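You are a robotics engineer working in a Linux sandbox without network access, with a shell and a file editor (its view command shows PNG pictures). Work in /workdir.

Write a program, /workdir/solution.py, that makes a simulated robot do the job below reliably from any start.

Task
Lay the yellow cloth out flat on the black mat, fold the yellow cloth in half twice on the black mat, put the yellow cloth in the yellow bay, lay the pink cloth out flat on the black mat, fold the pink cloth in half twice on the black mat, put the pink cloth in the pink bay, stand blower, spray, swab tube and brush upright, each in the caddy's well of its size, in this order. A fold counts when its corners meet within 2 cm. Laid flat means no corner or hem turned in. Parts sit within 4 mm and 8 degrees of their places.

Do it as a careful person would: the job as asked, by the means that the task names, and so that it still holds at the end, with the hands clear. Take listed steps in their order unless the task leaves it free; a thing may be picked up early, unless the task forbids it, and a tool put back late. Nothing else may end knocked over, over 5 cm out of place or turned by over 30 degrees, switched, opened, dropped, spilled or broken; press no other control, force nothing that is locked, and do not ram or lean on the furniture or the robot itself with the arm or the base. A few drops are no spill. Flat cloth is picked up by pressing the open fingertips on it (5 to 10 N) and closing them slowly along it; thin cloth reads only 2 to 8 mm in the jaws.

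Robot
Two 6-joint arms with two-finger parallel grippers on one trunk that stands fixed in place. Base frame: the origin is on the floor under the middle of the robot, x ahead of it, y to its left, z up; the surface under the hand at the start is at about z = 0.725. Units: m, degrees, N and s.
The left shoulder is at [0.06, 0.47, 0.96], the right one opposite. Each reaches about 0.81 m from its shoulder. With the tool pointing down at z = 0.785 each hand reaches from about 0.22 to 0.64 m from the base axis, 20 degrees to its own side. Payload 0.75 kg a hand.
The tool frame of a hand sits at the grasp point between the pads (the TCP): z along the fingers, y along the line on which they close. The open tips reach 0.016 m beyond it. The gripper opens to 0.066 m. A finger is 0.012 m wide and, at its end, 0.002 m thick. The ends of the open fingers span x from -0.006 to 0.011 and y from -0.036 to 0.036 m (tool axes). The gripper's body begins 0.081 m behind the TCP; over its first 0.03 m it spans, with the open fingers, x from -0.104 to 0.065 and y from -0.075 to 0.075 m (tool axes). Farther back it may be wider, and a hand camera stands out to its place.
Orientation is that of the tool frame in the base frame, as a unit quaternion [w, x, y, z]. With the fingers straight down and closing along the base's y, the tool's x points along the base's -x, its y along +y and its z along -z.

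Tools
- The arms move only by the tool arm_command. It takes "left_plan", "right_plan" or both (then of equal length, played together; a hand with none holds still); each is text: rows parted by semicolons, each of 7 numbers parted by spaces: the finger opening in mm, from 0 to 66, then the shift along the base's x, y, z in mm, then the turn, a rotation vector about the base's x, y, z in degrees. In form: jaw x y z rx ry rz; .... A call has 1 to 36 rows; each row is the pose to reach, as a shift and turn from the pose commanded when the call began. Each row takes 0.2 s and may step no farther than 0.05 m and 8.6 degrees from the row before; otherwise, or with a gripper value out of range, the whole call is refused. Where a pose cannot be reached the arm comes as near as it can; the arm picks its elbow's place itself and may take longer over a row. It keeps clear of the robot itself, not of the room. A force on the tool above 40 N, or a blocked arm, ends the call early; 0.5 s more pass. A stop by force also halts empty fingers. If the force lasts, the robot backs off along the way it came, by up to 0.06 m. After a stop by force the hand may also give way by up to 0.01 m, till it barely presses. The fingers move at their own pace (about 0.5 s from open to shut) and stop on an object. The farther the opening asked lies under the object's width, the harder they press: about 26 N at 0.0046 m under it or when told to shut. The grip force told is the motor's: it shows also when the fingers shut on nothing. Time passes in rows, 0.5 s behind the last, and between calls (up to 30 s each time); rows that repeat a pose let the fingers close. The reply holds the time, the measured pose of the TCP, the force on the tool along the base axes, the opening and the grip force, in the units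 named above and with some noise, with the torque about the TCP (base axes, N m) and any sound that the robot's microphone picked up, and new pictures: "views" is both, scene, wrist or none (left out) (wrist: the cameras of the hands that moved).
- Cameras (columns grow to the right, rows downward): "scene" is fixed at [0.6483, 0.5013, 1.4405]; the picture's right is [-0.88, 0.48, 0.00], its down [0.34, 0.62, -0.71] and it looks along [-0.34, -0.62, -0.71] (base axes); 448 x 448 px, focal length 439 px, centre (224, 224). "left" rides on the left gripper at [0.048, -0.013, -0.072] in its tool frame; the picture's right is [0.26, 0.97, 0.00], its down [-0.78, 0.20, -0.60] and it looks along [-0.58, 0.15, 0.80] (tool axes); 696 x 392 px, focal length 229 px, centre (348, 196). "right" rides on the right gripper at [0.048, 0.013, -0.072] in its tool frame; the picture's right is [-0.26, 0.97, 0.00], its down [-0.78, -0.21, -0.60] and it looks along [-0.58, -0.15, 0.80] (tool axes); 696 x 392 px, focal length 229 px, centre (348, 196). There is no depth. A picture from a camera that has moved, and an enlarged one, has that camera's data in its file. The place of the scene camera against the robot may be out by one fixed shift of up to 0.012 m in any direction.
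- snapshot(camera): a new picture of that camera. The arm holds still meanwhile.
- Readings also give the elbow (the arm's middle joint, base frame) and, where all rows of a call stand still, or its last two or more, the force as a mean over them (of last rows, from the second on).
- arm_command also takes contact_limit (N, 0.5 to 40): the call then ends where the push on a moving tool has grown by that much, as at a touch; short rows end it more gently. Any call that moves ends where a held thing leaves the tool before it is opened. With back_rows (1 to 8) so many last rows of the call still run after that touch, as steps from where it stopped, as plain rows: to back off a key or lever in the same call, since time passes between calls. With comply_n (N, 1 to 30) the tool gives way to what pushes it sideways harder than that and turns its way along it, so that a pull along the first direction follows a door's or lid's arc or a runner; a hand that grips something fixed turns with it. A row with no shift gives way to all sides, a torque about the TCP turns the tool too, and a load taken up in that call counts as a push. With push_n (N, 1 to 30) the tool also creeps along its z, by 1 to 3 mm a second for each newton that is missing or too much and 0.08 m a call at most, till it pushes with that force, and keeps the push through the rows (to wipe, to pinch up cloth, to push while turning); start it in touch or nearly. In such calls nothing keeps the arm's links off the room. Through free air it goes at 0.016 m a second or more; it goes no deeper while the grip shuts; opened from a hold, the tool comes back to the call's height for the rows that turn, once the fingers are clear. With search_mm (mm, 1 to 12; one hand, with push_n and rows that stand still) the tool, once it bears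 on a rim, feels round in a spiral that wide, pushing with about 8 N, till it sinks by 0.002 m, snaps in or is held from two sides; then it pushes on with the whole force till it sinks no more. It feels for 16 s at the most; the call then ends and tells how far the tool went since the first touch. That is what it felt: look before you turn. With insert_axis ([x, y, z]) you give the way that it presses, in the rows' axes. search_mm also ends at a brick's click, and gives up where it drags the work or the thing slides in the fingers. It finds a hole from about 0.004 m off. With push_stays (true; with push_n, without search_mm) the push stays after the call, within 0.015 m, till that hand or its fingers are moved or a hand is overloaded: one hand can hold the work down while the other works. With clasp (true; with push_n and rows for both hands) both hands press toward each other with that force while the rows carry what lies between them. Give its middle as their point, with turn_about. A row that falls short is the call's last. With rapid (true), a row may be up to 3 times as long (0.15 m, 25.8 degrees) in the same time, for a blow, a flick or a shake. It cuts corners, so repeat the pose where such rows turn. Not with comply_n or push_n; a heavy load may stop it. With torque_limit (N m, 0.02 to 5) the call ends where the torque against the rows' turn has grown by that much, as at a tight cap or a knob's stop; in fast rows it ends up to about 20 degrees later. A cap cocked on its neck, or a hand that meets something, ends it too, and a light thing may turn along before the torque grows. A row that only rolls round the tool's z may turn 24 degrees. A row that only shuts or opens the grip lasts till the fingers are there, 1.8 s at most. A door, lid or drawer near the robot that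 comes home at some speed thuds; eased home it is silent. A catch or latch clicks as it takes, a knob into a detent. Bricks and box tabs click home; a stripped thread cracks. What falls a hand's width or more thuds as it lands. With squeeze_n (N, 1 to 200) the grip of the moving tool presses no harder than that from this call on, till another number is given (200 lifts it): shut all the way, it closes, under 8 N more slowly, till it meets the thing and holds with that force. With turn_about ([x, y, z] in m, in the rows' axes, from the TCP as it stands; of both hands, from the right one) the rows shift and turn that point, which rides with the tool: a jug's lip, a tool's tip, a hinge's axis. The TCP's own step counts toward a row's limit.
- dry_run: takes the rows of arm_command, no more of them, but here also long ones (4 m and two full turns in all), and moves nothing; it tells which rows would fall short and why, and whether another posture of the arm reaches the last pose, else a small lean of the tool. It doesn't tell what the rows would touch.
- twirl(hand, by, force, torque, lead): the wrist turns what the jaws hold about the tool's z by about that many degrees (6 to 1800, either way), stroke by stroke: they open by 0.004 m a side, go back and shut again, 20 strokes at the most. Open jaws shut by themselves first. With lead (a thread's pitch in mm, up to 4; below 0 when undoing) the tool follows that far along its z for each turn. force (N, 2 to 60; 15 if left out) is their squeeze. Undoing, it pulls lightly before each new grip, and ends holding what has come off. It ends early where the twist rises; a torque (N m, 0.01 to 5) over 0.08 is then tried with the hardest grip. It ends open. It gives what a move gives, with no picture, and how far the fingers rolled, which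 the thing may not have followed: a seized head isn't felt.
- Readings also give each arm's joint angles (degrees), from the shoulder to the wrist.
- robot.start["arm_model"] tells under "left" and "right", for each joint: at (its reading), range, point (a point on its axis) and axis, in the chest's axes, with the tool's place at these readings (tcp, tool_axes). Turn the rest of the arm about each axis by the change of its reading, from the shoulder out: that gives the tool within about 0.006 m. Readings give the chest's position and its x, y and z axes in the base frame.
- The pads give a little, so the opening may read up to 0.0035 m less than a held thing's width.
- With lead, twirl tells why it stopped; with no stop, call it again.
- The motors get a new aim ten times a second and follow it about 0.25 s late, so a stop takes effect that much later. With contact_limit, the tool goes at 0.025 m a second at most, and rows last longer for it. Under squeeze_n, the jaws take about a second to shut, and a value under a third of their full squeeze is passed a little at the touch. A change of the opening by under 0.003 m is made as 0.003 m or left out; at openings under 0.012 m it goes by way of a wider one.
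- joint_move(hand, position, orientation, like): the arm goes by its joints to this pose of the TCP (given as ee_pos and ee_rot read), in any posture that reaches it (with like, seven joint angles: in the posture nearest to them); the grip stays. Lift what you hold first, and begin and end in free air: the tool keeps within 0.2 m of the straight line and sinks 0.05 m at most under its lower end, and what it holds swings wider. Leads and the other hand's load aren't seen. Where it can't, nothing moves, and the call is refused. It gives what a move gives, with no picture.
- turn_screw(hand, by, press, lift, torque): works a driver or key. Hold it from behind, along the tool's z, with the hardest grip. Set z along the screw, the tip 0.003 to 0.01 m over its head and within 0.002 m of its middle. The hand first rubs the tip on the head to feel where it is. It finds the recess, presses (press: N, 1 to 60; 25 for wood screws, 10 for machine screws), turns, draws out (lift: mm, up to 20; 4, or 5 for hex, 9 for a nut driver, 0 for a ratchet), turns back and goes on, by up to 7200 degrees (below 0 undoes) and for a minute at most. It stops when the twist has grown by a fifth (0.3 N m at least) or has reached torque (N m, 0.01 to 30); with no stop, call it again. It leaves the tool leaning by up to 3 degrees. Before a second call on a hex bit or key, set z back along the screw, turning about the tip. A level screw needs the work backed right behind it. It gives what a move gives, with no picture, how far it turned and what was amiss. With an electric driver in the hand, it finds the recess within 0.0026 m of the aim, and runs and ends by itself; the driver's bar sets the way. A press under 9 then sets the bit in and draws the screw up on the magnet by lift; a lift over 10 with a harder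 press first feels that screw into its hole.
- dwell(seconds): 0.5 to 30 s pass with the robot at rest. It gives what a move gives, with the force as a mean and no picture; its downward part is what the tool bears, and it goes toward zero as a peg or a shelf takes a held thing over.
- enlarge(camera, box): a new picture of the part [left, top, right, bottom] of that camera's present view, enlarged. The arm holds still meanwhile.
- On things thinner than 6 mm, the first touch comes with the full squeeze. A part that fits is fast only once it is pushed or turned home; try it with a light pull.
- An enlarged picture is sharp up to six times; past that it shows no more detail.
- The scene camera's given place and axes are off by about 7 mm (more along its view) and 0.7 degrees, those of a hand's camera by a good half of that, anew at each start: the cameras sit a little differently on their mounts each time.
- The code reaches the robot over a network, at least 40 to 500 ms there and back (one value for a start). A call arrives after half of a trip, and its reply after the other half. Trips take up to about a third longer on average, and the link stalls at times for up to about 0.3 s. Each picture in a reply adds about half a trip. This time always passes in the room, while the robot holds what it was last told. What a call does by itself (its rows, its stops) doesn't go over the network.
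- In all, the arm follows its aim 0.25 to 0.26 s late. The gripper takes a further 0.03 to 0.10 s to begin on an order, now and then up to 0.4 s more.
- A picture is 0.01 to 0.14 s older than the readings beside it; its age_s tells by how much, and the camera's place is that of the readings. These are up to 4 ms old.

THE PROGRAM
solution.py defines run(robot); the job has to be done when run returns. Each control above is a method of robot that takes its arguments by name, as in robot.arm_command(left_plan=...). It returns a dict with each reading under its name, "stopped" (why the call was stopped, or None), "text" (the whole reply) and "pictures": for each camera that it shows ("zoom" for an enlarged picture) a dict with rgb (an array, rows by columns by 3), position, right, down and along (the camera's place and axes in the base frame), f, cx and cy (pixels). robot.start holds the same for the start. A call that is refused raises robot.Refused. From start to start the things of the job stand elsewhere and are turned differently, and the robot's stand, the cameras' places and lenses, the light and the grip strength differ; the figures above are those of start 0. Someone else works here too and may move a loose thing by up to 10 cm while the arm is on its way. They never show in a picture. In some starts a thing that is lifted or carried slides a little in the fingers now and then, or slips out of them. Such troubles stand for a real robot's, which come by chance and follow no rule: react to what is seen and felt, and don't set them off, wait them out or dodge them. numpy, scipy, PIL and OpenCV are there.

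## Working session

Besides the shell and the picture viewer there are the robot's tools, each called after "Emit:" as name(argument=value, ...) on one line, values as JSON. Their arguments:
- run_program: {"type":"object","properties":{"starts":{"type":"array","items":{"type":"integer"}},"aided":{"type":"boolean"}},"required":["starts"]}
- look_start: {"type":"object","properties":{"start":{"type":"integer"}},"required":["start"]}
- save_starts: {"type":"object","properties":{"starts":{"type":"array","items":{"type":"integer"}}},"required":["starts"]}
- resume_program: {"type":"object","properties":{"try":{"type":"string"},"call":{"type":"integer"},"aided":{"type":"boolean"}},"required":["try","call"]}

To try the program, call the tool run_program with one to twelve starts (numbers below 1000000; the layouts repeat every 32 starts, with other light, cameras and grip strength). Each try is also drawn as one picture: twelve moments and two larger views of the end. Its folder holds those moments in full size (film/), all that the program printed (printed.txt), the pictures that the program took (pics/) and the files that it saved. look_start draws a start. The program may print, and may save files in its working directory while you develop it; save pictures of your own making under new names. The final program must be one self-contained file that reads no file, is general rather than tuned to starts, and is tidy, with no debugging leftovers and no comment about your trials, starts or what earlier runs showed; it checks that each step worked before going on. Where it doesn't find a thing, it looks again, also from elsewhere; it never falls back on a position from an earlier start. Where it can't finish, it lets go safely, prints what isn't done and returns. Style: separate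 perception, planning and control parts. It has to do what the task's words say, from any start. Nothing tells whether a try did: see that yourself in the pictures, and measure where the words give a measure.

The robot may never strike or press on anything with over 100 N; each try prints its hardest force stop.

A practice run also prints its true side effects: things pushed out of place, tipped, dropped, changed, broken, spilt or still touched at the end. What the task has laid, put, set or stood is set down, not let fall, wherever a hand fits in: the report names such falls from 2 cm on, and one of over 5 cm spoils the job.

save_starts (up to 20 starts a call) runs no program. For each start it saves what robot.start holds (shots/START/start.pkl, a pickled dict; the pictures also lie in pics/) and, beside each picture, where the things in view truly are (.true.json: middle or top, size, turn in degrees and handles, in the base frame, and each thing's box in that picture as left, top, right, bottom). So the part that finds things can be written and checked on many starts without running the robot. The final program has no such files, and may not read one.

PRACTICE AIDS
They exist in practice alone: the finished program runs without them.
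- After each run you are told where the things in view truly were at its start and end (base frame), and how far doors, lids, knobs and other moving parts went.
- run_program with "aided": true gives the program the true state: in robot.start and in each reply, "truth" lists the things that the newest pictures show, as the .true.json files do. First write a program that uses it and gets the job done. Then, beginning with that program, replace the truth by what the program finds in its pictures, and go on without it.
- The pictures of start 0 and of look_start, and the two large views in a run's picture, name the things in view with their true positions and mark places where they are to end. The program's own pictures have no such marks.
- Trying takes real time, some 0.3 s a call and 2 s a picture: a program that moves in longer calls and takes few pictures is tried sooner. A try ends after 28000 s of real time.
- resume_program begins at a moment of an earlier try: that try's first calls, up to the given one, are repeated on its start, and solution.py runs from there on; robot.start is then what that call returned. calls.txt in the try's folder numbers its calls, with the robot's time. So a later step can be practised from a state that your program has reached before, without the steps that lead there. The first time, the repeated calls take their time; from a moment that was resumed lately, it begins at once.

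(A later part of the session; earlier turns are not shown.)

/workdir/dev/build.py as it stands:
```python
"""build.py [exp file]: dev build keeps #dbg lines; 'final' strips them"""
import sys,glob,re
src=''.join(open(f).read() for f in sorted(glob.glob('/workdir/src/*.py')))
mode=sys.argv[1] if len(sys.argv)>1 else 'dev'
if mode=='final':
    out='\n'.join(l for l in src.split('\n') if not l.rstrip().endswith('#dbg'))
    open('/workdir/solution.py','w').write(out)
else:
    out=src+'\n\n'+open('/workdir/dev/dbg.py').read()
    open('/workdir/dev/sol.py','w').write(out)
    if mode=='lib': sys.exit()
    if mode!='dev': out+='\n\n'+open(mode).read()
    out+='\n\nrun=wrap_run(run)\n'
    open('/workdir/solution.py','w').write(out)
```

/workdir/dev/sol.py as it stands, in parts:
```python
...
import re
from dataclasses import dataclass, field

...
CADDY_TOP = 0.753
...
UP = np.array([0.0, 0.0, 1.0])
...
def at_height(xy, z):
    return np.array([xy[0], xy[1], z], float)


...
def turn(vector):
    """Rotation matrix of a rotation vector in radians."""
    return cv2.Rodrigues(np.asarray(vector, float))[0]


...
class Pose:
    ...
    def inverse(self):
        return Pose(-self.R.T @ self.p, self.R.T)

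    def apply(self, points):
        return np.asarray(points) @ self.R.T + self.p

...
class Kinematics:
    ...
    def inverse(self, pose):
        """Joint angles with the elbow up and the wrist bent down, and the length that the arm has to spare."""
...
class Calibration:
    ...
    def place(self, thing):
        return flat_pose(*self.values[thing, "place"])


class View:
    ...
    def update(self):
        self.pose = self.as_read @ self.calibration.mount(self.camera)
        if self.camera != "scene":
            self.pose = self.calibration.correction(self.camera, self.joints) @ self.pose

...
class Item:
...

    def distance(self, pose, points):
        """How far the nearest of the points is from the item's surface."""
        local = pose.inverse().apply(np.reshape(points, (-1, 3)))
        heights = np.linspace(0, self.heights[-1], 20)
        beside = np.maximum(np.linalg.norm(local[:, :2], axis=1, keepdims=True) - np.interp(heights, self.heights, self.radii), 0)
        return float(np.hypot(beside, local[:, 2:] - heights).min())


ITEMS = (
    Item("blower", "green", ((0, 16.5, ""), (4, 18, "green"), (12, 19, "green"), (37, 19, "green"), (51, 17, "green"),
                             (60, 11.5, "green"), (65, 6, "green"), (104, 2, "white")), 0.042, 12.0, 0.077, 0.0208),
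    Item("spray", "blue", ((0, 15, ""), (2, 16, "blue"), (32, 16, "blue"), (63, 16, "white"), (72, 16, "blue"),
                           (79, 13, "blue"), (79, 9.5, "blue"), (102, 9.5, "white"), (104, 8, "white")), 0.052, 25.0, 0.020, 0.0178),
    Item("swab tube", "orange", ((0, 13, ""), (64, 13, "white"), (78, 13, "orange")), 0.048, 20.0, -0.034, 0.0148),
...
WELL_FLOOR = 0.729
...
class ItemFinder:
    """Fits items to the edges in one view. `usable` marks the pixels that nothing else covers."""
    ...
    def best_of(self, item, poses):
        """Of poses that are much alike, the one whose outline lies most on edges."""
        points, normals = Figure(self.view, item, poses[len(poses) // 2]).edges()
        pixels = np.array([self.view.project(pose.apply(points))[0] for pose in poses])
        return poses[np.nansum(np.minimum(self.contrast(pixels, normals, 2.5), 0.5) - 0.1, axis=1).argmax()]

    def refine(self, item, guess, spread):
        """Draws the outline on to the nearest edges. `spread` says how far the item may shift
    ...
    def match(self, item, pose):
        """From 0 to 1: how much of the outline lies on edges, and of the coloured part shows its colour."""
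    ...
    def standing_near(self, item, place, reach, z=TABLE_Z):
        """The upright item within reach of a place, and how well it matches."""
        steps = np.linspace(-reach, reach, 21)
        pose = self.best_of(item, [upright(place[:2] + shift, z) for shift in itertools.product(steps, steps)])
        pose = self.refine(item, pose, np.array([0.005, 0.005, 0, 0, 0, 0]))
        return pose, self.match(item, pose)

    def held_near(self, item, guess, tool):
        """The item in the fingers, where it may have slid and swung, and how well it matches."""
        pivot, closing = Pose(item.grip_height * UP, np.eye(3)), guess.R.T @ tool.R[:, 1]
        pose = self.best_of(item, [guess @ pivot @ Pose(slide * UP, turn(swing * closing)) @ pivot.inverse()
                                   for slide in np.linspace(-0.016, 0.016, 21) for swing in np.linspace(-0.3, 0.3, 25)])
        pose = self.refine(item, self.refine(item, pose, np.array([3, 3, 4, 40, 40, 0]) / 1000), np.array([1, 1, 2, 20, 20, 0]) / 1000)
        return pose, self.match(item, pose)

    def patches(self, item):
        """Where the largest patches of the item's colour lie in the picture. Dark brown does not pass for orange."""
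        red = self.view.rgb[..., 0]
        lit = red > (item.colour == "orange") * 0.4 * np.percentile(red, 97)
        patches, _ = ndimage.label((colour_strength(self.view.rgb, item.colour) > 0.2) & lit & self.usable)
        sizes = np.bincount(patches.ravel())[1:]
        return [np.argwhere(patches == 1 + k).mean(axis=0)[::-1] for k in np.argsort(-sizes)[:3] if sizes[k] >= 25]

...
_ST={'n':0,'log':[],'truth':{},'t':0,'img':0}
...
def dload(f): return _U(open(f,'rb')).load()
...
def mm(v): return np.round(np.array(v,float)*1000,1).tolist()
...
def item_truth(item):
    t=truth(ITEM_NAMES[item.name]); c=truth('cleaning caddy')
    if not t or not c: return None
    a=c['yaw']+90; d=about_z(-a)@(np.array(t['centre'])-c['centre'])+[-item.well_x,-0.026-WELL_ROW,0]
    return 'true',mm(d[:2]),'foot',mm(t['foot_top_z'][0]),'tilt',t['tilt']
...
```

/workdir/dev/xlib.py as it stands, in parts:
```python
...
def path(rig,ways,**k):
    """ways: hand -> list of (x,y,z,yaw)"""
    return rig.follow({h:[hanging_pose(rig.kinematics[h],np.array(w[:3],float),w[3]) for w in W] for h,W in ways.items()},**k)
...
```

```bash
cd /workdir; cat src/b_perception2.py src/e_job2.py dev/x22.py
```

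```text
# --------------------------------------------------------------------------------------
# Perception: the cloths
# --------------------------------------------------------------------------------------
@dataclass
class Corner:
    """A convex point of a silhouette, with the directions in which its two edges leave it."""

    point: np.ndarray
    ahead: np.ndarray
    behind: np.ndarray
    crookedness: float
    index: int

    @property
    def inward(self):
        return unit(self.ahead + self.behind)

    @property
    def angle(self):
        return float(np.degrees(np.arccos(np.clip(self.ahead @ self.behind, -1, 1))))


def fit_line(points):
    """Middle, direction (from the first point to the last) and scatter of points on a line."""
    middle = points.mean(axis=0)
    _, spread, axes = np.linalg.svd(points - middle, full_matrices=False)
    return middle, axes[0] * np.sign(axes[0] @ (points[-1] - points[0])), spread[1] / np.sqrt(len(points))


def crossing(a, along_a, b, along_b):
    return a + along_a * np.linalg.lstsq(np.stack([along_a, -along_b], axis=1), b - a, rcond=None)[0][0]


class Silhouette:
    """The shape of a cloth seen from above. Its rim runs anticlockwise, a point each mm."""

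    def __init__(self, grid, mask, known):
        self.grid, self.mask = grid, mask
        cells = max(cv2.findContours(mask.astype(np.uint8), cv2.RETR_EXTERNAL, cv2.CHAIN_APPROX_NONE)[0], key=len)[:, 0, ::-1]
        unknown = cv2.dilate(np.pad(~known, 1, constant_values=True).astype(np.uint8), np.ones((7, 7), np.uint8))[1:-1, 1:-1]
        self.hidden = float(unknown[cells[:, 0], cells[:, 1]].sum() * grid.step)
        rim = ndimage.gaussian_filter1d(grid.places(cells), 1.5, axis=0, mode="wrap")
        if np.sum(rim[:, 0] * np.roll(rim[:, 1], -1) - rim[:, 1] * np.roll(rim[:, 0], -1)) < 0:
            rim = rim[::-1]
        run = np.concatenate([[0], np.cumsum(np.linalg.norm(np.diff(rim, axis=0), axis=1))])
        self.rim = np.stack([np.interp(np.arange(0, run[-1], 0.001), run, rim[:, k]) for k in (0, 1)], axis=1)
        self.area = float(mask.sum() * grid.step ** 2)
        self.centre = grid.places(np.argwhere(mask).mean(axis=0))
        self.corners = self.find_corners()

    def stretch(self, first, last):
        """The rim's points from one index to another, in that order."""
        return self.rim[np.arange(first, last, 1 if last > first else -1) % len(self.rim)]

    def find_corners(self, arm=22):
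        ahead, behind = np.roll(self.rim, -arm, axis=0) - self.rim, self.rim - np.roll(self.rim, arm, axis=0)
        bend = np.arctan2(behind[:, 0] * ahead[:, 1] - behind[:, 1] * ahead[:, 0], (behind * ahead).sum(axis=1))
        peaks = (bend == ndimage.maximum_filter1d(bend, 2 * arm + 1, mode="wrap")) & (bend > np.radians(24))
        corners = []
        for index in np.flatnonzero(peaks):
            (a, ahead, off_a), (b, behind, off_b) = (fit_line(self.stretch(index + 5 * way, index + 40 * way)) for way in (1, -1))
            point = crossing(a, ahead, b, behind)
            blunt = norm(point - self.rim[index])
            corners.append(Corner(point if blunt < 0.005 else self.rim[index], ahead, behind,
                                  max(off_a, off_b, 0.2 * blunt), int(index)))
        return corners

    def inward(self, index, arm=25):
        """The direction into the cloth at a point of the rim."""
        return left_of(unit(self.rim[(index + arm) % len(self.rim)] - self.rim[index - arm]))

    def covers(self, places):
        cells = np.moveaxis(self.grid.cells(places), -1, 0)
        return ndimage.map_coordinates(self.mask.astype(np.uint8), cells.reshape(2, -1), order=0).reshape(cells.shape[1:]) > 0

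    def section(self, place, along, reach):
        """From where to where the cloth lies on a line through `place`, within `reach` of it."""
        steps = np.arange(-reach, reach, 0.001)
        runs, count = ndimage.label(self.covers(place + steps[:, None] * along))
        if not count:
            return 0.0, 0.0
        run = steps[runs == runs[np.where(runs > 0, np.abs(steps), np.inf).argmin()]]
        return float(run[0]), float(run[-1])

    def extent(self, along):
        return float((self.rim @ along).min()), float((self.rim @ along).max())


def over_caddy(caddy, places, margin):
    """Whether places lie within a margin round the caddy, whose frame is given."""
    local = (np.asarray(places)[..., :2] - caddy.p[:2]) @ caddy.R[:2, :2]
    return np.all((local > CADDY_BOX[0] - margin) & (local < CADDY_BOX[1] + margin), axis=-1)


def largest_patch(mask):
    mask = ndimage.binary_fill_holes(cv2.morphologyEx(mask.astype(np.uint8), cv2.MORPH_OPEN, np.ones((3, 3), np.uint8)))
    patches, count = ndimage.label(mask)
    return patches == 1 + np.bincount(patches.ravel(), minlength=2)[1:].argmax()


def cloth_silhouette(view, colour, grid, z=CLOTH_Z, barred=False):
    """The largest patch of the colour outside the barred cells, or None."""
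    strength, known = grid.sample(view, colour_strength(view.rgb, colour), z)
    allowed = known & ~np.asarray(barred)
    core = largest_patch((strength > 0.12) & allowed)
    if core.sum() * grid.step ** 2 < 0.003:
        return None
    distance = ndimage.distance_transform_edt(~core) * grid.step
    around = np.median(np.clip(strength[(distance > 0.005) & (distance < 0.015)], -0.12, 0.05))
    mask = (strength > (np.median(strength[core]) + around) / 2) & allowed & (distance < 0.02)
    return Silhouette(grid, largest_patch(mask), known)


class Quad:
    """The four straight sides that fit a silhouette best. The corners run near right, far
    right, far left, near left; side k leads from corner k to the next."""

    def __init__(self, shape):
        self.shape = shape
        box = cv2.boxPoints(cv2.minAreaRect((1000 * shape.rim).astype(np.float32))).astype(float) / 1000
        box = box[np.argsort([wrap(heading(corner - box.mean(axis=0))) for corner in box])]
        sides = [self.fit_side(start, end) for start, end in zip(box, np.roll(box, -1, axis=0))]
        self.corners = np.array([crossing(*sides[k - 1], *sides[k]) for k in range(4)])
        self.centre = self.corners.mean(axis=0)
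        self.sides = np.roll(self.corners, -1, axis=0) - self.corners
        self.lengths = np.linalg.norm(self.sides, axis=1)
        depth = np.min([(shape.rim - corner) @ left_of(unit(side)) for corner, side in zip(self.corners, self.sides)], axis=0)
        self.dent, self.bulge = float(depth.max()), float(-depth.min())
        self.blunt = float(np.linalg.norm(shape.rim - self.corners[:, None], axis=2).min(axis=1).max())
        self.skew = abs(norm(self.corners[2] - self.corners[0]) - norm(self.corners[3] - self.corners[1]))

    def fit_side(self, start, end):
        along = unit(end - start)
        run, depth = (self.shape.rim - start) @ along, (self.shape.rim - start) @ left_of(along)
        near = (run > 0.015) & (run < norm(end - start) - 0.015) & (depth < 0.035)
        if near.sum() < 10:
            return start, along
        line = np.array([0.0, np.median(depth[near])])
        for _ in range(8):
            line = np.polyfit(run[near], depth[near], 1, w=1 / np.hypot(0.002, depth[near] - np.polyval(line, run[near])))
        return start + line[1] * left_of(along), unit(along + line[0] * left_of(along))

    def middle_of(self, side):
        return self.corners[side] + self.sides[side] / 2

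    def inward(self, side):
        return left_of(unit(self.sides[side]))

    def margin_on(self, frame, size):
        """How far the cloth keeps inside a rectangle of that size round a frame."""
        return float((size / 2 - np.abs((self.shape.rim - frame.p[:2]) @ frame.R[:2, :2])).min())


# --------------------------------------------------------------------------------------
# The job: one cloth
# --------------------------------------------------------------------------------------
class ClothJob:
    """Lays one cloth flat, folds it twice and puts it in its bay, looking after each move."""

    def __init__(self, rig, colour):
        self.rig, self.colour = rig, colour
        self.table = Table(rig.kinematics, rig.calibration.place("mat"), rig.calibration.place("caddy"), np.zeros((0, 2)))
        self.bay = self.table.caddy.apply(at_height(BAY_CENTRES[colour], 0.0))[:2]
        self.history, self.expected = History(), None

    def silhouette(self, view, grid, colour):
        return cloth_silhouette(view, colour, grid, barred=over_caddy(self.table.caddy, grid.points(0.0), 0.003))

    def places_to_look(self):
        """Where the cloth should be, then where the scene camera shows it, then all over the table."""
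        if self.expected is not None:
            yield self.expected
        self.rig.rest(*HANDS)
        shape = self.silhouette(self.rig.look("scene"), Grid(np.array([0.15, -0.6]), np.array([0.8, 0.55]), 0.002), self.colour)
        if shape:
            yield shape.centre
        yield from (self.table.on_mat(0.0, y) for y in (0.0, 0.25, 0.45))

    def find(self, cover=0.16):
        """The cloth's silhouette, from a viewpoint that shows all of it."""
        for centre in self.places_to_look():
            best = None
            for attempt in range(3):
                hand = "left" if centre[1] > (0.08 if attempt < 2 else -0.05) else "right"
                view, grid = self.rig.survey(hand, centre, cover + 0.02 * attempt, 0.07)
                shape = self.silhouette(view, grid, self.colour)
                if shape is None:
                    break
                shape.view = view  #dbg
                best = min(best or shape, shape, key=lambda found: found.hidden)
                if shape.hidden < 0.015:
                    break
                dbg("hidden", shape.hidden); draw(shape, view, "hidden")  #dbg
                centre = (shape.rim.min(axis=0) + shape.rim.max(axis=0)) / 2
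            if best:
                other = self.silhouette(view, grid, next(colour for colour in BAY_CENTRES if colour != self.colour))
                self.table.other_cloth = other.rim if other else self.table.other_cloth
                self.expected = best.centre
                report(self, best)  #dbg
                return best
        raise Unfinished(f"the {self.colour} cloth was not found")

    def lies_flat(self, quad):
        square = np.all(np.abs(quad.lengths - CLOTH_SIDE) < 0.013) and quad.skew < 0.02
        dbg("quad", mm(quad.lengths), "dent bulge blunt skew margin", mm([quad.dent, quad.bulge, quad.blunt, quad.skew, quad.margin_on(self.table.mat, MAT_SIZE)]))  #dbg
        return square and quad.dent < 0.009 and quad.blunt < 0.012 and quad.margin_on(self.table.mat, MAT_SIZE) > 0

    def lay_flat(self):
        """Spreads the cloth by ever better corners till it lies flat on the mat."""
        best_area, idle = 0.0, 0
        for _ in range(MOVES):
            shape = self.find()
            if self.lies_flat(Quad(shape)):
                return Quad(shape)
            best_area, idle = (shape.area, 0) if shape.area > best_area + 0.003 else (best_area, idle + 1)
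            stuck = idle > 3 and shape.area < 0.8 * CLOTH_SIDE ** 2
            spread = None if stuck else plan_spread(self.table, shape, self.history)
            if spread:
                show(shape, "spread", spread.grasps, spread.handles)  #dbg
                self.spread(spread)
                continue
            drag = plan_drag(self.table, shape, self.history)
            if drag is None:
                raise Unfinished(f"the {self.colour} cloth is out of reach")
            show(shape, "drag", {drag.hand: drag.grasp}, {drag.hand: drag.handle})  #dbg
            self.drag(drag)
            best_area, idle = 0.0, 0
        raise Unfinished(f"the {self.colour} cloth could not be laid flat")

    def take(self, grasps, handles):
        """Takes hold and lifts a little. If a hand is empty, lets go again and notes where."""
        rig = self.rig
        if len(rig.take(grasps)) == len(grasps):
            rig.shift({hand: 0.025 * UP for hand in grasps}, speed=0.08)
            state(rig, grasps, "lifted")  #dbg
        empty = [hand for hand in grasps if hand not in rig.holding(grasps) or rig.jaw[hand] > 0]
        if empty:
            dbg("MISSED", empty)  #dbg
            self.history.missed += [handles[hand].point for hand in empty]
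            rig.let_go(grasps)
        return not empty

    def set_down(self, hands):
        """After a move was cut short: lowers whatever the hands hold on to the table."""
        rig = self.rig
        dbg("SET DOWN")  #dbg
        ends = {hand: rig.pose(hand) for hand in hands}
        aside = at_height(self.table.on_mat(0.0, 0.05) - np.mean([pose.tip[:2] for pose in ends.values()], axis=0), 0.0)
        for height in (max(0.82, *(pose.tip[2] for pose in ends.values())), MAT_Z + 0.035):
            rig.follow({hand: leaning_into_reach(rig.kinematics[hand], tip_pose(at_height(pose.tip + aside, height), pose.R))
                        for hand, pose in ends.items()}, speed=0.12)
        rig.let_go(hands)
        self.history, self.expected = History(), self.table.on_mat(0.0, 0.05)

    def drag(self, plan):
        rig, hand = self.rig, plan.hand
        if not self.take({hand: plan.grasp}, {hand: plan.handle}):
            return
        if rig.pursue({hand: plan.rise}, pause=2) or rig.pursue({hand: plan.lay}):
            return self.set_down([hand])
        rig.let_go([hand])
        start, end = plan.rise[-1].tip[:2], plan.lay[-1].tip[:2]
        self.history = History(unit(start - end), [end] * int(plan.handle.merit > 0.9))
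        self.expected = end + 0.15 * self.history.trail

    def tauten(self, span, now):
        """Draws the hands apart till the cloth between them is taut. Gives its length."""
        rig, now = self.rig, now.copy()
        length = span_state({hand: rig.pose(hand) for hand in HANDS})[4]
        for step in range(10):
            now[4] += 0.022
            stop = rig.follow(span.paths([now]), speed=0.07, pause=1)
            before, length = length, span_state({hand: rig.pose(hand) for hand in HANDS})[4]
            pull = (rig.force("right") - rig.force("left"))[:2] @ direction(now[3])
            dbg("tauten", mm([now[4], length, length - before]), round(pull, 1))  #dbg
            if stop or pull > 16 or step and length - before < 0.01 or length > 0.35:
                break
        return length

    def spread(self, plan):
        rig, span = self.rig, plan.span
        if not self.take(plan.grasps, plan.handles):
            return
        now = span_state({hand: rig.pose(hand) for hand in HANDS})
        hanging = hanging_state(self.table, now[4])
        if rig.pursue(span.paths(between(now, hanging, 3))):
            return self.set_down(HANDS)
        length = self.tauten(span, hanging) - 0.004
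        neat = plan.by_hem and 0.2 < length < 0.24
        start, *lay = (mat_lay if neat else outward_lay)(self.table, length)
        state(rig, HANDS, "taut neat %s" % neat)  #dbg
        if (rig.pursue(span.paths(between([*hanging[:4], length, 0.0], start, 3)), pause=3)
                or rig.pursue(span.paths(lay), speed=0.15, pause=1)):
            return self.set_down(HANDS)
        state(rig, HANDS, "laid")  #dbg
        ends = [rig.pose(hand).tip[:2] for hand in HANDS if plan.handles[hand].merit > 0.9]
        if neat:
            self.sweep_off(span, lay[-1])
        else:
            rig.let_go(HANDS)
        self.history = History(unit(start[:2] - lay[-1][:2]), ends, doubled=length > 0.29)
        self.expected = lay[-1][:2] + 0.115 * self.history.trail

    def sweep_off(self, span, now):
        """Opens the hands a little and goes on, so that the trailing fingers lay down what was held."""
        onward = np.array([*left_of(direction(now[3])), 0.0, 0.0, 0.0, 0.0])
        self.rig.grip({hand: 18.0 for hand in HANDS})
        self.rig.follow(span.paths([now + 0.03 * onward + [0, 0, 0.002, 0, 0, 0],
                                    now + 0.04 * onward + [0, 0, 0.05, 0, 0.03, -now[5]]]), speed=0.08)
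        self.rig.withdraw(HANDS)

    def fold_lengthwise(self, sheet):
        """Lifts the cloth by the middles of its side hems and trails it on to the mat, doubled."""
        rig = self.rig
        plan = plan_first_fold(self.table, sheet, self.bay)
        if plan is None:
            return None
        grasps, span, end = plan
        show(sheet.shape, "fold1", grasps)  #dbg
        if len(rig.take(grasps)) < 2:
            rig.let_go(HANDS)
            return None
        rise, lay = first_fold_states(span_state({hand: rig.pose(hand) for hand in HANDS}), end)
        if rig.pursue(span.paths(rise), speed=0.1, pause=2) or rig.pursue(span.paths(lay), speed=0.1, pause=1):
            self.set_down(HANDS)
            return None
        state(rig, HANDS, "laid")  #dbg
        self.sweep_off(span, lay[-1])
        self.expected = lay[-1][:2] + [0.055, 0.0]
        strip = Quad(self.find(0.14))
        dbg("strip", mm(strip.lengths), "dent bulge blunt skew margin", mm([strip.dent, strip.bulge, strip.blunt, strip.skew, strip.margin_on(self.table.mat, MAT_SIZE)]))  #dbg
        show(strip.shape, "strip", {}); checkpoint(self, "strip")  #dbg
        return strip

    def fold_across(self, strip):
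        """Turns the strip's right half over on to its left half."""
        rig, hand = self.rig, "right"
        arm, along = rig.kinematics[hand], unit(strip.middle_of(2) - strip.middle_of(0))
        grasp = next(iter(scoops(arm, at_height(strip.middle_of(0), MAT_Z), strip.inward(0))), None)
        if grasp is None:
            return None
        if not rig.take({hand: grasp}):
            rig.let_go([hand])
            return None
        arc, sweep = second_fold_paths(arm, grasp, rig.pose(hand).tip[:2], strip.middle_of(2) - 0.018 * along)
        if rig.pursue({hand: arc}, speed=0.1, pause=1):
            self.set_down([hand])
            return None
        rig.settle([hand], 0.003, 2)
        state(rig, [hand], "laid")  #dbg
        rig.grip({hand: 18.0})
        rig.follow({hand: sweep}, speed=0.08)
        self.expected = strip.centre + 0.06 * along
        packet = Quad(self.find(0.1))
        dbg("packet", mm(packet.lengths), "dent bulge blunt skew margin", mm([packet.dent, packet.bulge, packet.blunt, packet.skew, packet.margin_on(self.table.mat, MAT_SIZE)]))  #dbg
        show(packet.shape, "packet", {}); checkpoint(self, "packet")  #dbg
        return packet

    def stow(self, packet):
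        """Draws the folded cloth by its fold, low over the caddy's wall, into its bay."""
        rig, hand = self.rig, "right"
        arm = rig.kinematics[hand]
        grasp = next(iter(scoops(arm, at_height(packet.middle_of(0), MAT_Z), packet.inward(0), 42.0, 12.0)), None)
        if grasp is None or not rig.take({hand: grasp}):
            rig.let_go([hand])
            return False
        way, sweep = stowing_paths(arm, grasp, rig.pose(hand).tip[:2], self.bay, self.table.caddy)
        if rig.pursue({hand: way}, speed=0.08, pause=1):
            self.set_down([hand])
            return False
        rig.settle([hand], 0.003, 2)
        state(rig, [hand], "laid")  #dbg
        rig.grip({hand: 22.0})
        rig.follow({hand: sweep}, speed=0.06)
        view, grid = rig.survey(hand, self.bay, 0.085, 0.02, (0.3,))
        dimg("bay", grid.sample(view, view.rgb, 0.735)[0]); dsave("bay", (view, grid, dict(_ST["truth"]))); spread_of(self.colour); checkpoint(self, "bay")  #dbg
        return True

    def do(self):
        _ST["cloth"] = self.colour  #dbg
        for _ in range(3):
            sheet = self.lay_flat()
            checkpoint(self, "flat")  #dbg
            strip = self.fold_lengthwise(sheet)
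            packet = strip and self.fold_across(strip)
            if packet and self.stow(packet):
                return
        raise Unfinished(f"the {self.colour} cloth could not be folded and put in its bay")
MOVES = 10
def run(robot):
    rig=Rig(robot); calibrate(rig)
    for colour in ('yellow','pink'):
        try: ClothJob(rig,colour).do()
        except Unfinished as e: dbg('UNFINISHED',e); break
```

```bash
cd /workdir; cat src/c_planning2.py
```

```text
# --------------------------------------------------------------------------------------
# Planning: taking hold of cloth
# --------------------------------------------------------------------------------------
SIDES = {"left": 1, "right": -1}


def tilted(pose, toward, degrees):
    """The pose with its fingertips kept in place and pointing more toward a direction."""
    return tip_pose(pose.tip, turn(-np.radians(degrees) * at_height(left_of(toward), 0.0)) @ pose.R)


def leaning_into_reach(arm, pose):
    """The pose with its fingertips kept in place, leaning outward as far as it takes."""
    for lean in range(0, 70, 2):
        leaning = tilted(pose, direction(radial(arm, pose.tip)), lean)
        if arm.inverse(leaning)[1] > 0.016:
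            break
    return leaning


def rolled(arm, pose, toward, degrees):
    """The pose tilted by up to so many degrees, as far as the wrist stays well bent."""
    for tilt in np.linspace(0, degrees, 9)[1:] if degrees else ():
        if arm.inverse(tilted(pose, toward, tilt))[0][4] < np.radians(15):
            return tilted(pose, toward, tilt - degrees / 8)
    return tilted(pose, toward, degrees)


def can_follow(arm, poses):
    """Whether the arm reaches all the poses, one after the other without unwinding a joint."""
    angles = np.array([arm.inverse(pose)[0] for pose in poses])
    return all(arm.reaches(pose, 0.008) for pose in poses) and np.abs(np.diff(angles, axis=0)).max() < np.radians(100)


def between(start, end, count):
    """So many even steps from one list of numbers to another, without the start."""
    return list(np.linspace(np.asarray(start, float), np.asarray(end, float), count + 1)[1:])


@dataclass
class Grasp:
    """The open fingertips press on at `pose`; the tool goes by `drift` while they shut."""

    pose: Pose
    yaw: float
    opening: float
    drift: np.ndarray
    force: float
    cost: float

    @property
    def shut(self):
        return self.pose.shifted(self.drift)

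    @property
    def fingertips(self):
        return self.pose.tip[:2] + np.outer([-1, 1], self.pose.R[:2, 1]) * self.opening / 2000


def grasps_at(arm, tip, closing, opening, tilt, drift, force, cost=0.0):
    """The ways to set both fingertips down round `tip`, closing along a direction."""
    found = []
    for yaw in heading(closing) + np.array([90, -90]):
        twist = abs(wrap(yaw - radial(arm, tip)))
        poses = ((lean, tilted(tip_pose(tip, tool_axes(yaw, lean if twist < 100 else -0.7 * lean)), closing, tilt))
                 for lean in range(0, 41, 4))
        poses = ((lean, pose) for lean, pose in poses if arm.reaches(pose) and arm.reaches(pose.shifted(drift + 0.04 * UP)))
        found += [Grasp(pose, yaw, opening, drift, force, cost + (lean / 40) ** 2 + (twist / 150) ** 2)
                  for lean, pose in itertools.islice(poses, 0, 7, 3)]
    return sorted(found, key=lambda grasp: grasp.cost)


def scoops(arm, edge, inward, opening=36.0, tilt=8.0, cost=0.0):
    """Grasps of all the layers at an edge: the outer fingertip comes down beside it and
    pushes it up against the inner one, which stays where it presses."""
    drift = opening / 2000 * at_height(inward, -np.sin(np.radians(tilt)))
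    return grasps_at(arm, edge + at_height(-0.008 * inward, 0.0) + drift * [1, 1, -1], inward, opening, tilt, drift, 6.0, cost)


def pinches(arm, middle, closing, opening=40.0, cost=0.0):
    """Grasps of the top layer alone: both fingertips press on it and raise a ridge."""
    return grasps_at(arm, middle, closing, opening, 0.0, np.zeros(3), 8.0, cost)


@dataclass
class Span:
    """Two hands that hold the ends of a line. A state of it is: x, y and z of its middle,
    its heading from right to left, its length, and the fingers' roll toward its right."""

    arms: dict
    twists: dict

    def poses(self, state):
        x, y, z, bearing, length, roll = state
        along = direction(bearing)
        for pitch in range(0, 41, 6):
            poses = {}
            for hand, side in SIDES.items():
                axes = tool_axes(bearing + self.twists[hand], pitch, heading(-side * along))
                pose = tip_pose(np.array([x, y, z]) + at_height(side * length / 2 * along, 0.0), axes)
                poses[hand] = leaning_into_reach(self.arms[hand], rolled(self.arms[hand], pose, -left_of(along), roll))
            if hands_gap(*poses.values()) > 0.015:
                break
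        return poses

    def paths(self, states):
        poses = [self.poses(state) for state in states]
        return {hand: [pair[hand] for pair in poses] for hand in HANDS}

    def can_follow(self, grasps, states):
        paths = self.paths(states)
        return (all(can_follow(self.arms[hand], [grasps[hand].shut] + paths[hand]) for hand in HANDS)
                and all(hands_gap(*pair) > 0.005 for pair in zip(*paths.values())))


def span_state(poses):
    """The state of the line between the fingertips at these poses."""
    across = (poses["left"].tip - poses["right"].tip)[:2]
    return np.array([*(poses["left"].tip + poses["right"].tip) / 2, 90 + wrap(heading(across) - 90), norm(across), 0.0])


def grasp_pairs(options):
    """Pairs of grasps that keep the hands clear of each other, the handiest first."""
    for pair in sorted(itertools.product(options["left"], options["right"]), key=lambda pair: pair[0].cost + pair[1].cost):
        if all(hands_gap(*(grasp.pose.shifted(share * grasp.drift) for grasp in pair)) > 0.01 for share in (0, 1)):
            yield dict(zip(HANDS, pair))


# --------------------------------------------------------------------------------------
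# Planning: opening a crumpled cloth
# --------------------------------------------------------------------------------------
@dataclass
class Table:
    """What the cloth's plans need to know of the place of work."""

    arms: dict
    mat: Pose
    caddy: Pose
    other_cloth: np.ndarray

    def surface(self, place):
        on_mat = np.all(np.abs(self.mat.inverse().apply(at_height(place, 0.0))[:2]) < MAT_SIZE / 2)
        return at_height(place, MAT_Z if on_mat else TABLE_Z)

    def is_clear(self, grasp):
        """Whether the fingertips keep off the caddy and the other cloth."""
        for tip in grasp.fingertips:
            if over_caddy(self.caddy, tip, 0.015) or (np.linalg.norm(self.other_cloth - tip, axis=1) < 0.012).any():
                return False
        return True

    def on_mat(self, x, y):
        """A place given from the mat's middle along its sides."""
        return self.mat.apply([x, y, 0.0])[:2]

    @property
    def lane(self):
        """The y of the free lane, between both arms, in which a cloth is opened."""
        ahead = self.other_cloth[self.other_cloth[:, 1] > self.mat.p[1], 1]
        return float(np.clip(ahead.min(initial=1.0) - 0.17, self.mat.p[1] + 0.04, 0.0))


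@dataclass
class Handle:
    """A place on a cloth's rim by which it may be taken."""

    point: np.ndarray
    inward: np.ndarray
    merit: float
    corner: Corner = None


@dataclass
class History:
    """What the last moves tell of a cloth: which way it trailed, where true corners were let
    go, whether it may lie double, and where a grasp came up empty."""

    trail: np.ndarray = None
    released: list = field(default_factory=list)
    doubled: bool = False
    missed: list = field(default_factory=list)


def find_handles(shape, history):
    """The corners of the silhouette, by how likely each is a corner of the cloth, and plain
    places on its outer rim between them. What hung lowest, and so trailed, is a corner."""
    handles = []
    for corner in shape.corners:
        merit = 0.7 * np.exp(-((corner.angle - 90) / 25) ** 2 - (corner.crookedness / 0.003) ** 2) + 0.1
        if history.trail is not None:
            merit += 0.8 * np.exp((corner.point @ history.trail - shape.extent(history.trail)[1]) / 0.05)
        merit += 0.5 * any(norm(corner.point - place) < 0.04 for place in history.released)
        square = corner.crookedness < 0.003
        handles.append(Handle(corner.point, corner.inward if square else shape.inward(corner.index), merit, corner))
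    hull = cv2.convexHull((1000 * shape.rim).astype(np.float32))
    for index in range(0, len(shape.rim), 25):
        point = shape.rim[index]
        if cv2.pointPolygonTest(hull, tuple(1000 * point), True) < 5 and all(norm(point - h.point) > 0.02 for h in handles):
            handles.append(Handle(point, shape.inward(index), 0.0))
    for handle in handles:
        handle.merit -= 0.3 * sum(norm(handle.point - place) < 0.03 for place in history.missed)
    return handles


def handle_grasps(table, hand, shape, handle, history):
    """Grasps close to a handle, from any side."""
    top_only = history.doubled != (sum(norm(handle.point - place) < 0.03 for place in history.missed) % 2 == 1)
    target, found = handle.point + (0.032 if top_only else 0.02) * handle.inward, []
    for swing in (0, -45, 45, -75, 75):
        closing = direction(heading(handle.inward) + swing)
        first, last = shape.section(target, closing, 0.07)
        if top_only and last - first > 0.05 and first > -0.045:
            found += pinches(table.arms[hand], table.surface(target + (first + 0.025) * closing), closing, 36.0)
        elif not top_only and -0.035 < first < 0:
            found += scoops(table.arms[hand], table.surface(target + first * closing), closing, cost=(swing / 150) ** 2)
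    return [grasp for grasp in found if table.is_clear(grasp)]


def hem_direction(handle, other):
    """The direction of the straight hem that leads from a square corner toward another, or None."""
    corner = handle.corner
    if corner is None or abs(corner.angle - 90) > 22 or corner.crookedness > 0.002:
        return None
    hem = max((corner.ahead, corner.behind), key=lambda way: way @ (other.point - handle.point))
    return hem if hem @ unit(other.point - handle.point) > 0.85 else None


@dataclass
class Spread:
    """A plan to take a cloth by two places, draw it taut and lay it out."""

    handles: dict
    grasps: dict
    span: Span
    by_hem: bool


def hanging_state(table, length):
    return np.array([0.36, table.lane, MAT_Z + 0.28, 90.0, length, 0.0])


def outward_lay(table, length):
    """Trails the cloth out away from the robot, which leaves its lowest corners handy."""
    start = np.array([max(table.on_mat(-0.165, 0)[0], 0.27), table.lane, MAT_Z + 0.28, 90.0, length, 0.0])
    return [start] + between(start, [start[0] + 0.335, table.lane, MAT_Z + 0.022, 90.0, length, 0.0], 6)


def mat_lay(table, length):
    """Trails a cloth that hangs from one hem in toward the robot, square on the mat."""
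    bearing = heading(table.mat.R[:, 1])
    start = np.array([*table.on_mat(0.165, 0.03), MAT_Z + 0.245, bearing, length, 0.0])
    return [start] + between(start, [*table.on_mat(-0.105, 0.015), MAT_Z + 0.016, bearing, length, 25.0], 6)


def hem_spread(table, handles):
    """A spread by the two ends of one hem, or None."""
    hems = {hand: hem_direction(handles[hand], handles[other]) for hand, other in zip(HANDS, HANDS[::-1])}
    if any(hem is None for hem in hems.values()):
        return None
    options = {}
    for hand, hem in hems.items():
        inward = left_of(hem) * np.sign(left_of(hem) @ handles[hand].inward)
        options[hand] = scoops(table.arms[hand], table.surface(handles[hand].point + 0.017 * hem), inward)
    for grasps in itertools.islice(grasp_pairs({h: [g for g in options[h] if table.is_clear(g)] for h in HANDS}), 4):
        span = Span(table.arms, {hand: grasps[hand].yaw - heading(-side * hems[hand]) for hand, side in SIDES.items()})
        state = span_state({hand: grasp.shut for hand, grasp in grasps.items()})
        rise = between(state, hanging_state(table, state[4]), 3)
        if all(span.can_follow(grasps, rise + lay(table, 0.215)) for lay in (outward_lay, mat_lay)):
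            return Spread(handles, grasps, span, True)
    return None


def rough_spread(table, shape, handles, history):
    options = {hand: handle_grasps(table, hand, shape, handles[hand], history) for hand in HANDS}
    for grasps in itertools.islice(grasp_pairs(options), 4):
        state = span_state({hand: grasp.shut for hand, grasp in grasps.items()})
        span = Span(table.arms, {hand: grasp.yaw - state[3] for hand, grasp in grasps.items()})
        if span.can_follow(grasps, between(state, hanging_state(table, state[4]), 3) + outward_lay(table, state[4])):
            return Spread(handles, grasps, span, False)
    return None


def pair_merit(shape, one, other):
    """Best are two likely corners a side's length apart, with all the cloth on one side of them."""
    length = norm(one.point - other.point)
    offsets = (shape.rim - one.point) @ left_of(unit(other.point - one.point))
    beyond = min(offsets.max(), -offsets.min())
    return one.merit + other.merit - 8 * max(0.0, 0.23 - length) - 20 * max(0.0, length - 0.275) - 12 * beyond


def plan_spread(table, shape, history):
    """The most promising spread that the arms can do, or None."""
    pairs = [(pair_merit(shape, *pair), pair) for pair in itertools.combinations(find_handles(shape, history), 2)
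             if norm(pair[0].point - pair[1].point) > 0.15]
    for merit, pair in sorted(pairs, key=lambda entry: -entry[0])[:12]:
        if merit < 0.6:
            break
        pair = sorted(pair, key=lambda handle: -handle.point[1])
        for order in [pair, pair[::-1]][:1 + (abs(unit(pair[0].point - pair[1].point)[1]) < 0.5)]:
            handles = dict(zip(HANDS, order))
            plan = (not history.doubled and hem_spread(table, handles)) or rough_spread(table, shape, handles, history)
            if plan:
                dbg("spread merit %.2f" % merit, [round(h.merit, 2) for h in order], "hem", plan.by_hem)  #dbg
                return plan
    return None


@dataclass
class Drag:
    """A plan to hang a cloth from one hand and trail it out across the lane."""

    hand: str
    handle: Handle
    grasp: Grasp
    rise: list
    lay: list


def drag_by(table, hand, handle, grasp):
    arm, side = table.arms[hand], SIDES[hand]
    start = np.array([max(table.on_mat(-0.13, 0)[0], 0.30), table.lane - side * 0.21, MAT_Z + 0.35])
    end = np.array([start[0] + 0.14, table.lane + side * 0.18, MAT_Z + 0.022])
    first = radial(arm, grasp.shut.tip) + wrap(grasp.yaw - radial(arm, grasp.shut.tip))
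    outward = radial(arm, (start + end) / 2)
    untwisted = wrap(first + heading(start - end) - heading(handle.inward) - outward)
    top = at_height(0.6 * grasp.shut.tip + 0.4 * start, start[2])
    for limit in (120, 80, 40):
        yaw = outward + np.clip(untwisted, -limit, limit)
        halfway = [*top, (first + yaw) / 2]
        rise, lay = ([leaning_into_reach(arm, tip_pose(way[:3], tool_axes(way[3]))) for way in ways] for ways in (
            between([*grasp.shut.tip, first], halfway, 3) + between(halfway, [*start, yaw], 3),
            between([*start, yaw], [*end, yaw], 6)))
        if can_follow(arm, [grasp.shut] + rise + lay):
            return Drag(hand, handle, grasp, rise, lay)
    return None


def plan_drag(table, shape, history):
    """A drag by the likeliest corner that a hand can get, or None."""
    handles = sorted(find_handles(shape, history), key=lambda handle: -handle.merit - 3 * norm(handle.point - shape.centre))
    for handle in handles:
        options = [(hand, grasp) for hand in HANDS for grasp in handle_grasps(table, hand, shape, handle, history)]
        for hand, grasp in sorted(options, key=lambda option: option[1].cost)[:5]:
            plan = drag_by(table, hand, handle, grasp)
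            if plan:
                return plan
    return None


# --------------------------------------------------------------------------------------
# Planning: folding and stowing
# --------------------------------------------------------------------------------------
def first_fold_states(now, end):
    """From the pinch up, out, and in again low to `end`, the fold's place and heading."""
    length, outward = now[4], -left_of(direction(end[2]))
    up = now + [0, 0, 0.145, 0, 0.008, 0]
    start = np.array([*(end[:2] + 0.15 * outward), MAT_Z + 0.135, end[2], length + 0.008, 0.0])
    return between(now, up, 3) + between(up, start, 3), between(start, [*end[:2], MAT_Z + 0.014, end[2], length, 25.0], 6)


def plan_first_fold(table, sheet, bay):
    """Pinches at the middles of the side hems, and a place for the fold in line with the bay."""
    options = {hand: pinches(table.arms[hand], at_height(sheet.middle_of(side) + 0.021 * sheet.inward(side), MAT_Z),
                             unit(sheet.sides[side])) for hand, side in (("left", 2), ("right", 0))}
    in_line = table.mat.inverse().apply(at_height(bay, 0.0))[0] - 0.055
    for grasps in itertools.islice(grasp_pairs(options), 4):
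        now = span_state({hand: grasp.shut for hand, grasp in grasps.items()})
        span = Span(table.arms, {hand: grasp.yaw - now[3] for hand, grasp in grasps.items()})
        for x in np.arange(np.clip(in_line, -0.11, -0.02), -0.12, -0.01):
            end = np.array([*table.on_mat(x, -0.005), heading(table.mat.R[:, 1])])
            if span.can_follow(grasps, sum(first_fold_states(now, end), [])):
                return grasps, span, end
    return None


def held_pose(arm, place, z, yaw, toward, tilt):
    return leaning_into_reach(arm, rolled(arm, tip_pose(at_height(place, z), tool_axes(yaw)), toward, tilt))


def second_fold_paths(arm, grasp, start, end):
    """The arc that turns the held edge over, and the sweep that lays it down."""
    along = unit(end - start)
    arc = [held_pose(arm, start + share * (end - start), MAT_Z + z, grasp.yaw, along, tilt) for share, z, tilt in (
        (0.08, 0.03, 8), (0.25, 0.07, 4), (0.5, 0.1, 0), (0.75, 0.07, 0), (0.92, 0.035, 0), (1.0, 0.018, 0))]
    return arc, [held_pose(arm, end + run * along, MAT_Z + z, grasp.yaw, along, 0) for run, z in ((0.035, 0.02), (0.043, 0.07))]


def stowing_paths(arm, grasp, start, bay, caddy):
    """The way of the held fold: over to the bay's line, over the wall and down at the bay's far
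    side, the hand turning with the way; and the sweep that lays the fold down."""
    back = caddy.R[:2, 1]
    wall, end = bay + 0.09 * back, bay - 0.047 * back
    run, aside = (start - wall) @ back, (start - wall) - (start - wall) @ back * back
    shares = np.linspace(1, 0, 7)[1:]
    places = [wall + share * run * back + aside * np.sin(share * np.pi / 2) ** 3 for share in shares] + [bay + 0.03 * back, end + 0.008 * back, end]
    heights = [*np.interp(shares, (0, 0.3, 1), (0.052, 0.045, 0.012)), 0.05, 0.044, 0.022]
    trailing = [unit(before - place) for before, place in zip([start] + places, places)]
    twist = wrap(grasp.yaw - heading(grasp.drift))
    way = [held_pose(arm, place, MAT_Z + z, heading(unit(trail + back)) + twist, back, 12) for place, z, trail in zip(places, heights, trailing)]
    return way, [held_pose(arm, end - run * back, MAT_Z + z, heading(back) + twist, back, tilt)
                 for run, z, tilt in ((0.015, 0.026, 8), (0.03, 0.038, 4), (0.03, 0.09, 0))]
```

```bash
cd /workdir; python3 - <<'E'
import re
p='src/b_perception3.py'; s=open(p).read()
old=s[s.index("        pose = self.best_of(item, [guess @ pivot @ Pose(slide"):s.index("    def patches(self")]
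new='''        moves = itertools.product(np.linspace(-0.016, 0.016, 17), np.linspace(-0.003, 0.003, 5), np.linspace(-0.3, 0.3, 21))
        moved = self.best_of(item, [guess @ pivot @ Pose(slide * UP + aside * closing, turn(swing * closing)) @ pivot.inverse()
                                    for slide, aside, swing in moves])
        loose, tight = np.array([[3, 3, 4, 40, 40, 0], [1, 1, 2, 20, 20, 0]]) / 1000
        poses = [self.refine(item, self.refine(item, start, loose), tight) for start in (guess, moved)]
        return max(((pose, self.match(item, pose)) for pose in poses), key=lambda entry: entry[1])

'''
s=s.replace(old,new)
s=s.replace('''    def distance(self, pose, points):''','''    def above(self, height):
        """The part of it that stands out over a height."""
        foot = (1000 * height, 1000 * np.interp(height, self.heights, self.radii), "")
        return replace(self, profile=(foot, *(band for band in self.profile if band[0] > foot[0])))

    def distance(self, pose, points):''')
open(p,'w').write(s)
p='src/a_geometry.py'; s=open(p).read()
s=s.replace("from dataclasses import dataclass, field","from dataclasses import dataclass, field, replace")
open(p,'w').write(s)
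E
python3 dev/build.py lib; python3 dev/t8.py 2>&1 | head -12
cat > dev/t11.py <<'E'
import sys,pickle,glob; sys.path.insert(0,'/workdir/dev')
from sol import *
from sol import _ST
for f in sorted(glob.glob('runs/04[67]*/d/*_seated.pkl')):
    v,well,T=dload(f)[:3]; it=min(ITEMS,key=lambda i:abs(v.calibration.place('caddy').inverse().apply(at_height(well,0))[0]-i.well_x))
    F=ItemFinder(v); _ST['truth'].update(T); top=it.above(CADDY_TOP-WELL_FLOOR)
    print(f[5:20],it.name,[(round(m,2),mm(p.p[:2]-well)) for z in (WELL_FLOOR,CADDY_TOP) for p,m in [F.standing_near(top,well,0.004,z)]],item_truth(it))
E
python3 dev/t11.py
```

```text
1/d/06 blower 0.94 0.36 slid [0.2, 0.1, -4.5] tilt [1.8 0.1] off [4.8, -3.0, 24.2] ([5.0, -4.0], 783.0, 0) | again 0.93 [0.2, -0.2, -0.2] 0.3s
1/d/10 spray 1.00 0.37 slid [-2.4, 1.0, -0.6] tilt [ 1.3 -0.2] off [-1.7, -2.0, 27.4] ([-1.0, -3.0], 781.0, 0) | again 1.00 [-0.0, 0.0, -0.0] 0.4s
13/d/0 blower 0.70 0.09 slid [-10.2, 2.6, -2.5] tilt [12.3 -1.1] off [-10.2, -7.2, 23.7] ([0.0, -1.0], 780.0, 0) | again 0.69 [-0.0, 0.0, 0.1] 0.3s
13/d/0 spray 0.99 0.45 slid [-1.1, 2.3, 0.2] tilt [1.5 0.1] off [-0.7, -2.0, 27.8] ([-1.0, -3.0], 781.0, 0) | again 0.99 [0.0, -0.0, 0.0] 0.3s
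13/d/1 swab tube 0.90 0.19 slid [-1.9, 2.4, -2.2] tilt [ 1.1 -0.3] off [4.7, -0.9, 33.9] ([3.0, -1.0], 788.0, 1) | again 0.90 [-0.0, -0.0, -0.0] 0.2s
24/d/0 blower 0.94 0.27 slid [-0.0, -0.3, -3.2] tilt [ 2.3 -2.3] off [5.2, -4.5, 30.7] ([5.0, -2.0], 786.0, 1) | again 0.94 [-0.0, 0.0, 0.0] 0.3s
24/d/0 spray 1.00 0.46 slid [-1.7, 1.2, 1.2] tilt [ 1.1 -0.3] off [1.0, -3.0, 29.7] ([1.0, -5.0], 782.0, 0) | again 1.00 [0.0, 0.0, 0.0] 0.3s
24/d/1 swab tube 0.00 0.30 slid [0.2, 0.6, 0.4] tilt [ 1.4 -0.2] off [-2.1, -2.3, 25.3] ([-2.0, -3.0], 779.0, 0) | again 0.00 [-5.2, 0.4, 7.5] 0.2s
31/d/0 blower 0.71 0.08 slid [-9.6, 4.7, -13.1] tilt [10.9 -1.7] off [-8.8, -7.8, 15.6] ([2.0, -4.0], 782.0, 1) | again 0.72 [2.5, -1.7, 11.8] 0.3s
31/d/0 spray 1.00 0.42 slid [-2.7, 2.1, -0.6] tilt [1.5 0.1] off [-2.6, -2.7, 29.6] ([-3.0, -4.0], 783.0, 0) | again 1.00 [0.0, -0.0, 0.0] 0.3s
31/d/1 swab tube 1.00 0.14 slid [-2.4, 0.4, -1.1] tilt [2.3 1.2] off [1.6, -1.6, 36.7] ([1.0, -3.0], 790.0, 0) | again 1.00 [-0.0, 0.0, 0.0] 0.2s
047_start1/d/047_it [('bl', 0.98, [-1, 2]), ('sp', 1.0, [0, 1]), ('sw', 0.86, [1, 2]), ('br', 0.88, [1, 2])] 0.3s
047_start1/d/07 blower [(0.94, [-1.4, 0.3]), (0.39, [-4.7, 3.7])] ('true', [0.0, -1.0], 'foot', 729.0, 'tilt', 0)
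047_start1/d/10 spray [(0.96, [1.0, -0.8]), (0.38, [-4.0, 2.9])] ('true', [0.0, -2.0], 'foot', 729.0, 'tilt', 0)
047_start13/d/0 blower [(0.93, [-1.6, -0.6]), (0.29, [-4.9, 3.0])] ('true', [0.0, -2.0], 'foot', 729.0, 'tilt', 0)
047_start13/d/0 spray [(0.85, [1.1, -1.0]), (0.39, [-4.4, 1.1])] ('true', [-1.0, -2.0], 'foot', 729.0, 'tilt', 0)
047_start24/d/0 blower [(0.91, [-1.0, -0.3]), (0.15, [-3.5, 3.8])] ('true', [0.0, -1.0], 'foot', 729.0, 'tilt', 0)
047_start24/d/1 spray [(0.78, [1.0, -0.9]), (0.42, [-3.6, 1.5])] ('true', [0.0, -2.0], 'foot', 729.0, 'tilt', 0)
047_start24/d/1 swab tube [(0.91, [1.1, -0.5]), (0.5, [-2.1, 0.2])] ('true', [0.0, -1.0], 'foot', 729.0, 'tilt', 0)
047_start31/d/0 blower [(0.93, [-1.5, -0.3]), (0.39, [-5.1, 2.9])] ('true', [0.0, -2.0], 'foot', 729.0, 'tilt', 0)
047_start31/d/1 spray [(0.94, [0.2, -0.2]), (0.37, [-4.0, 2.0])] ('true', [-1.0, -1.0], 'foot', 729.0, 'tilt', 0)
```

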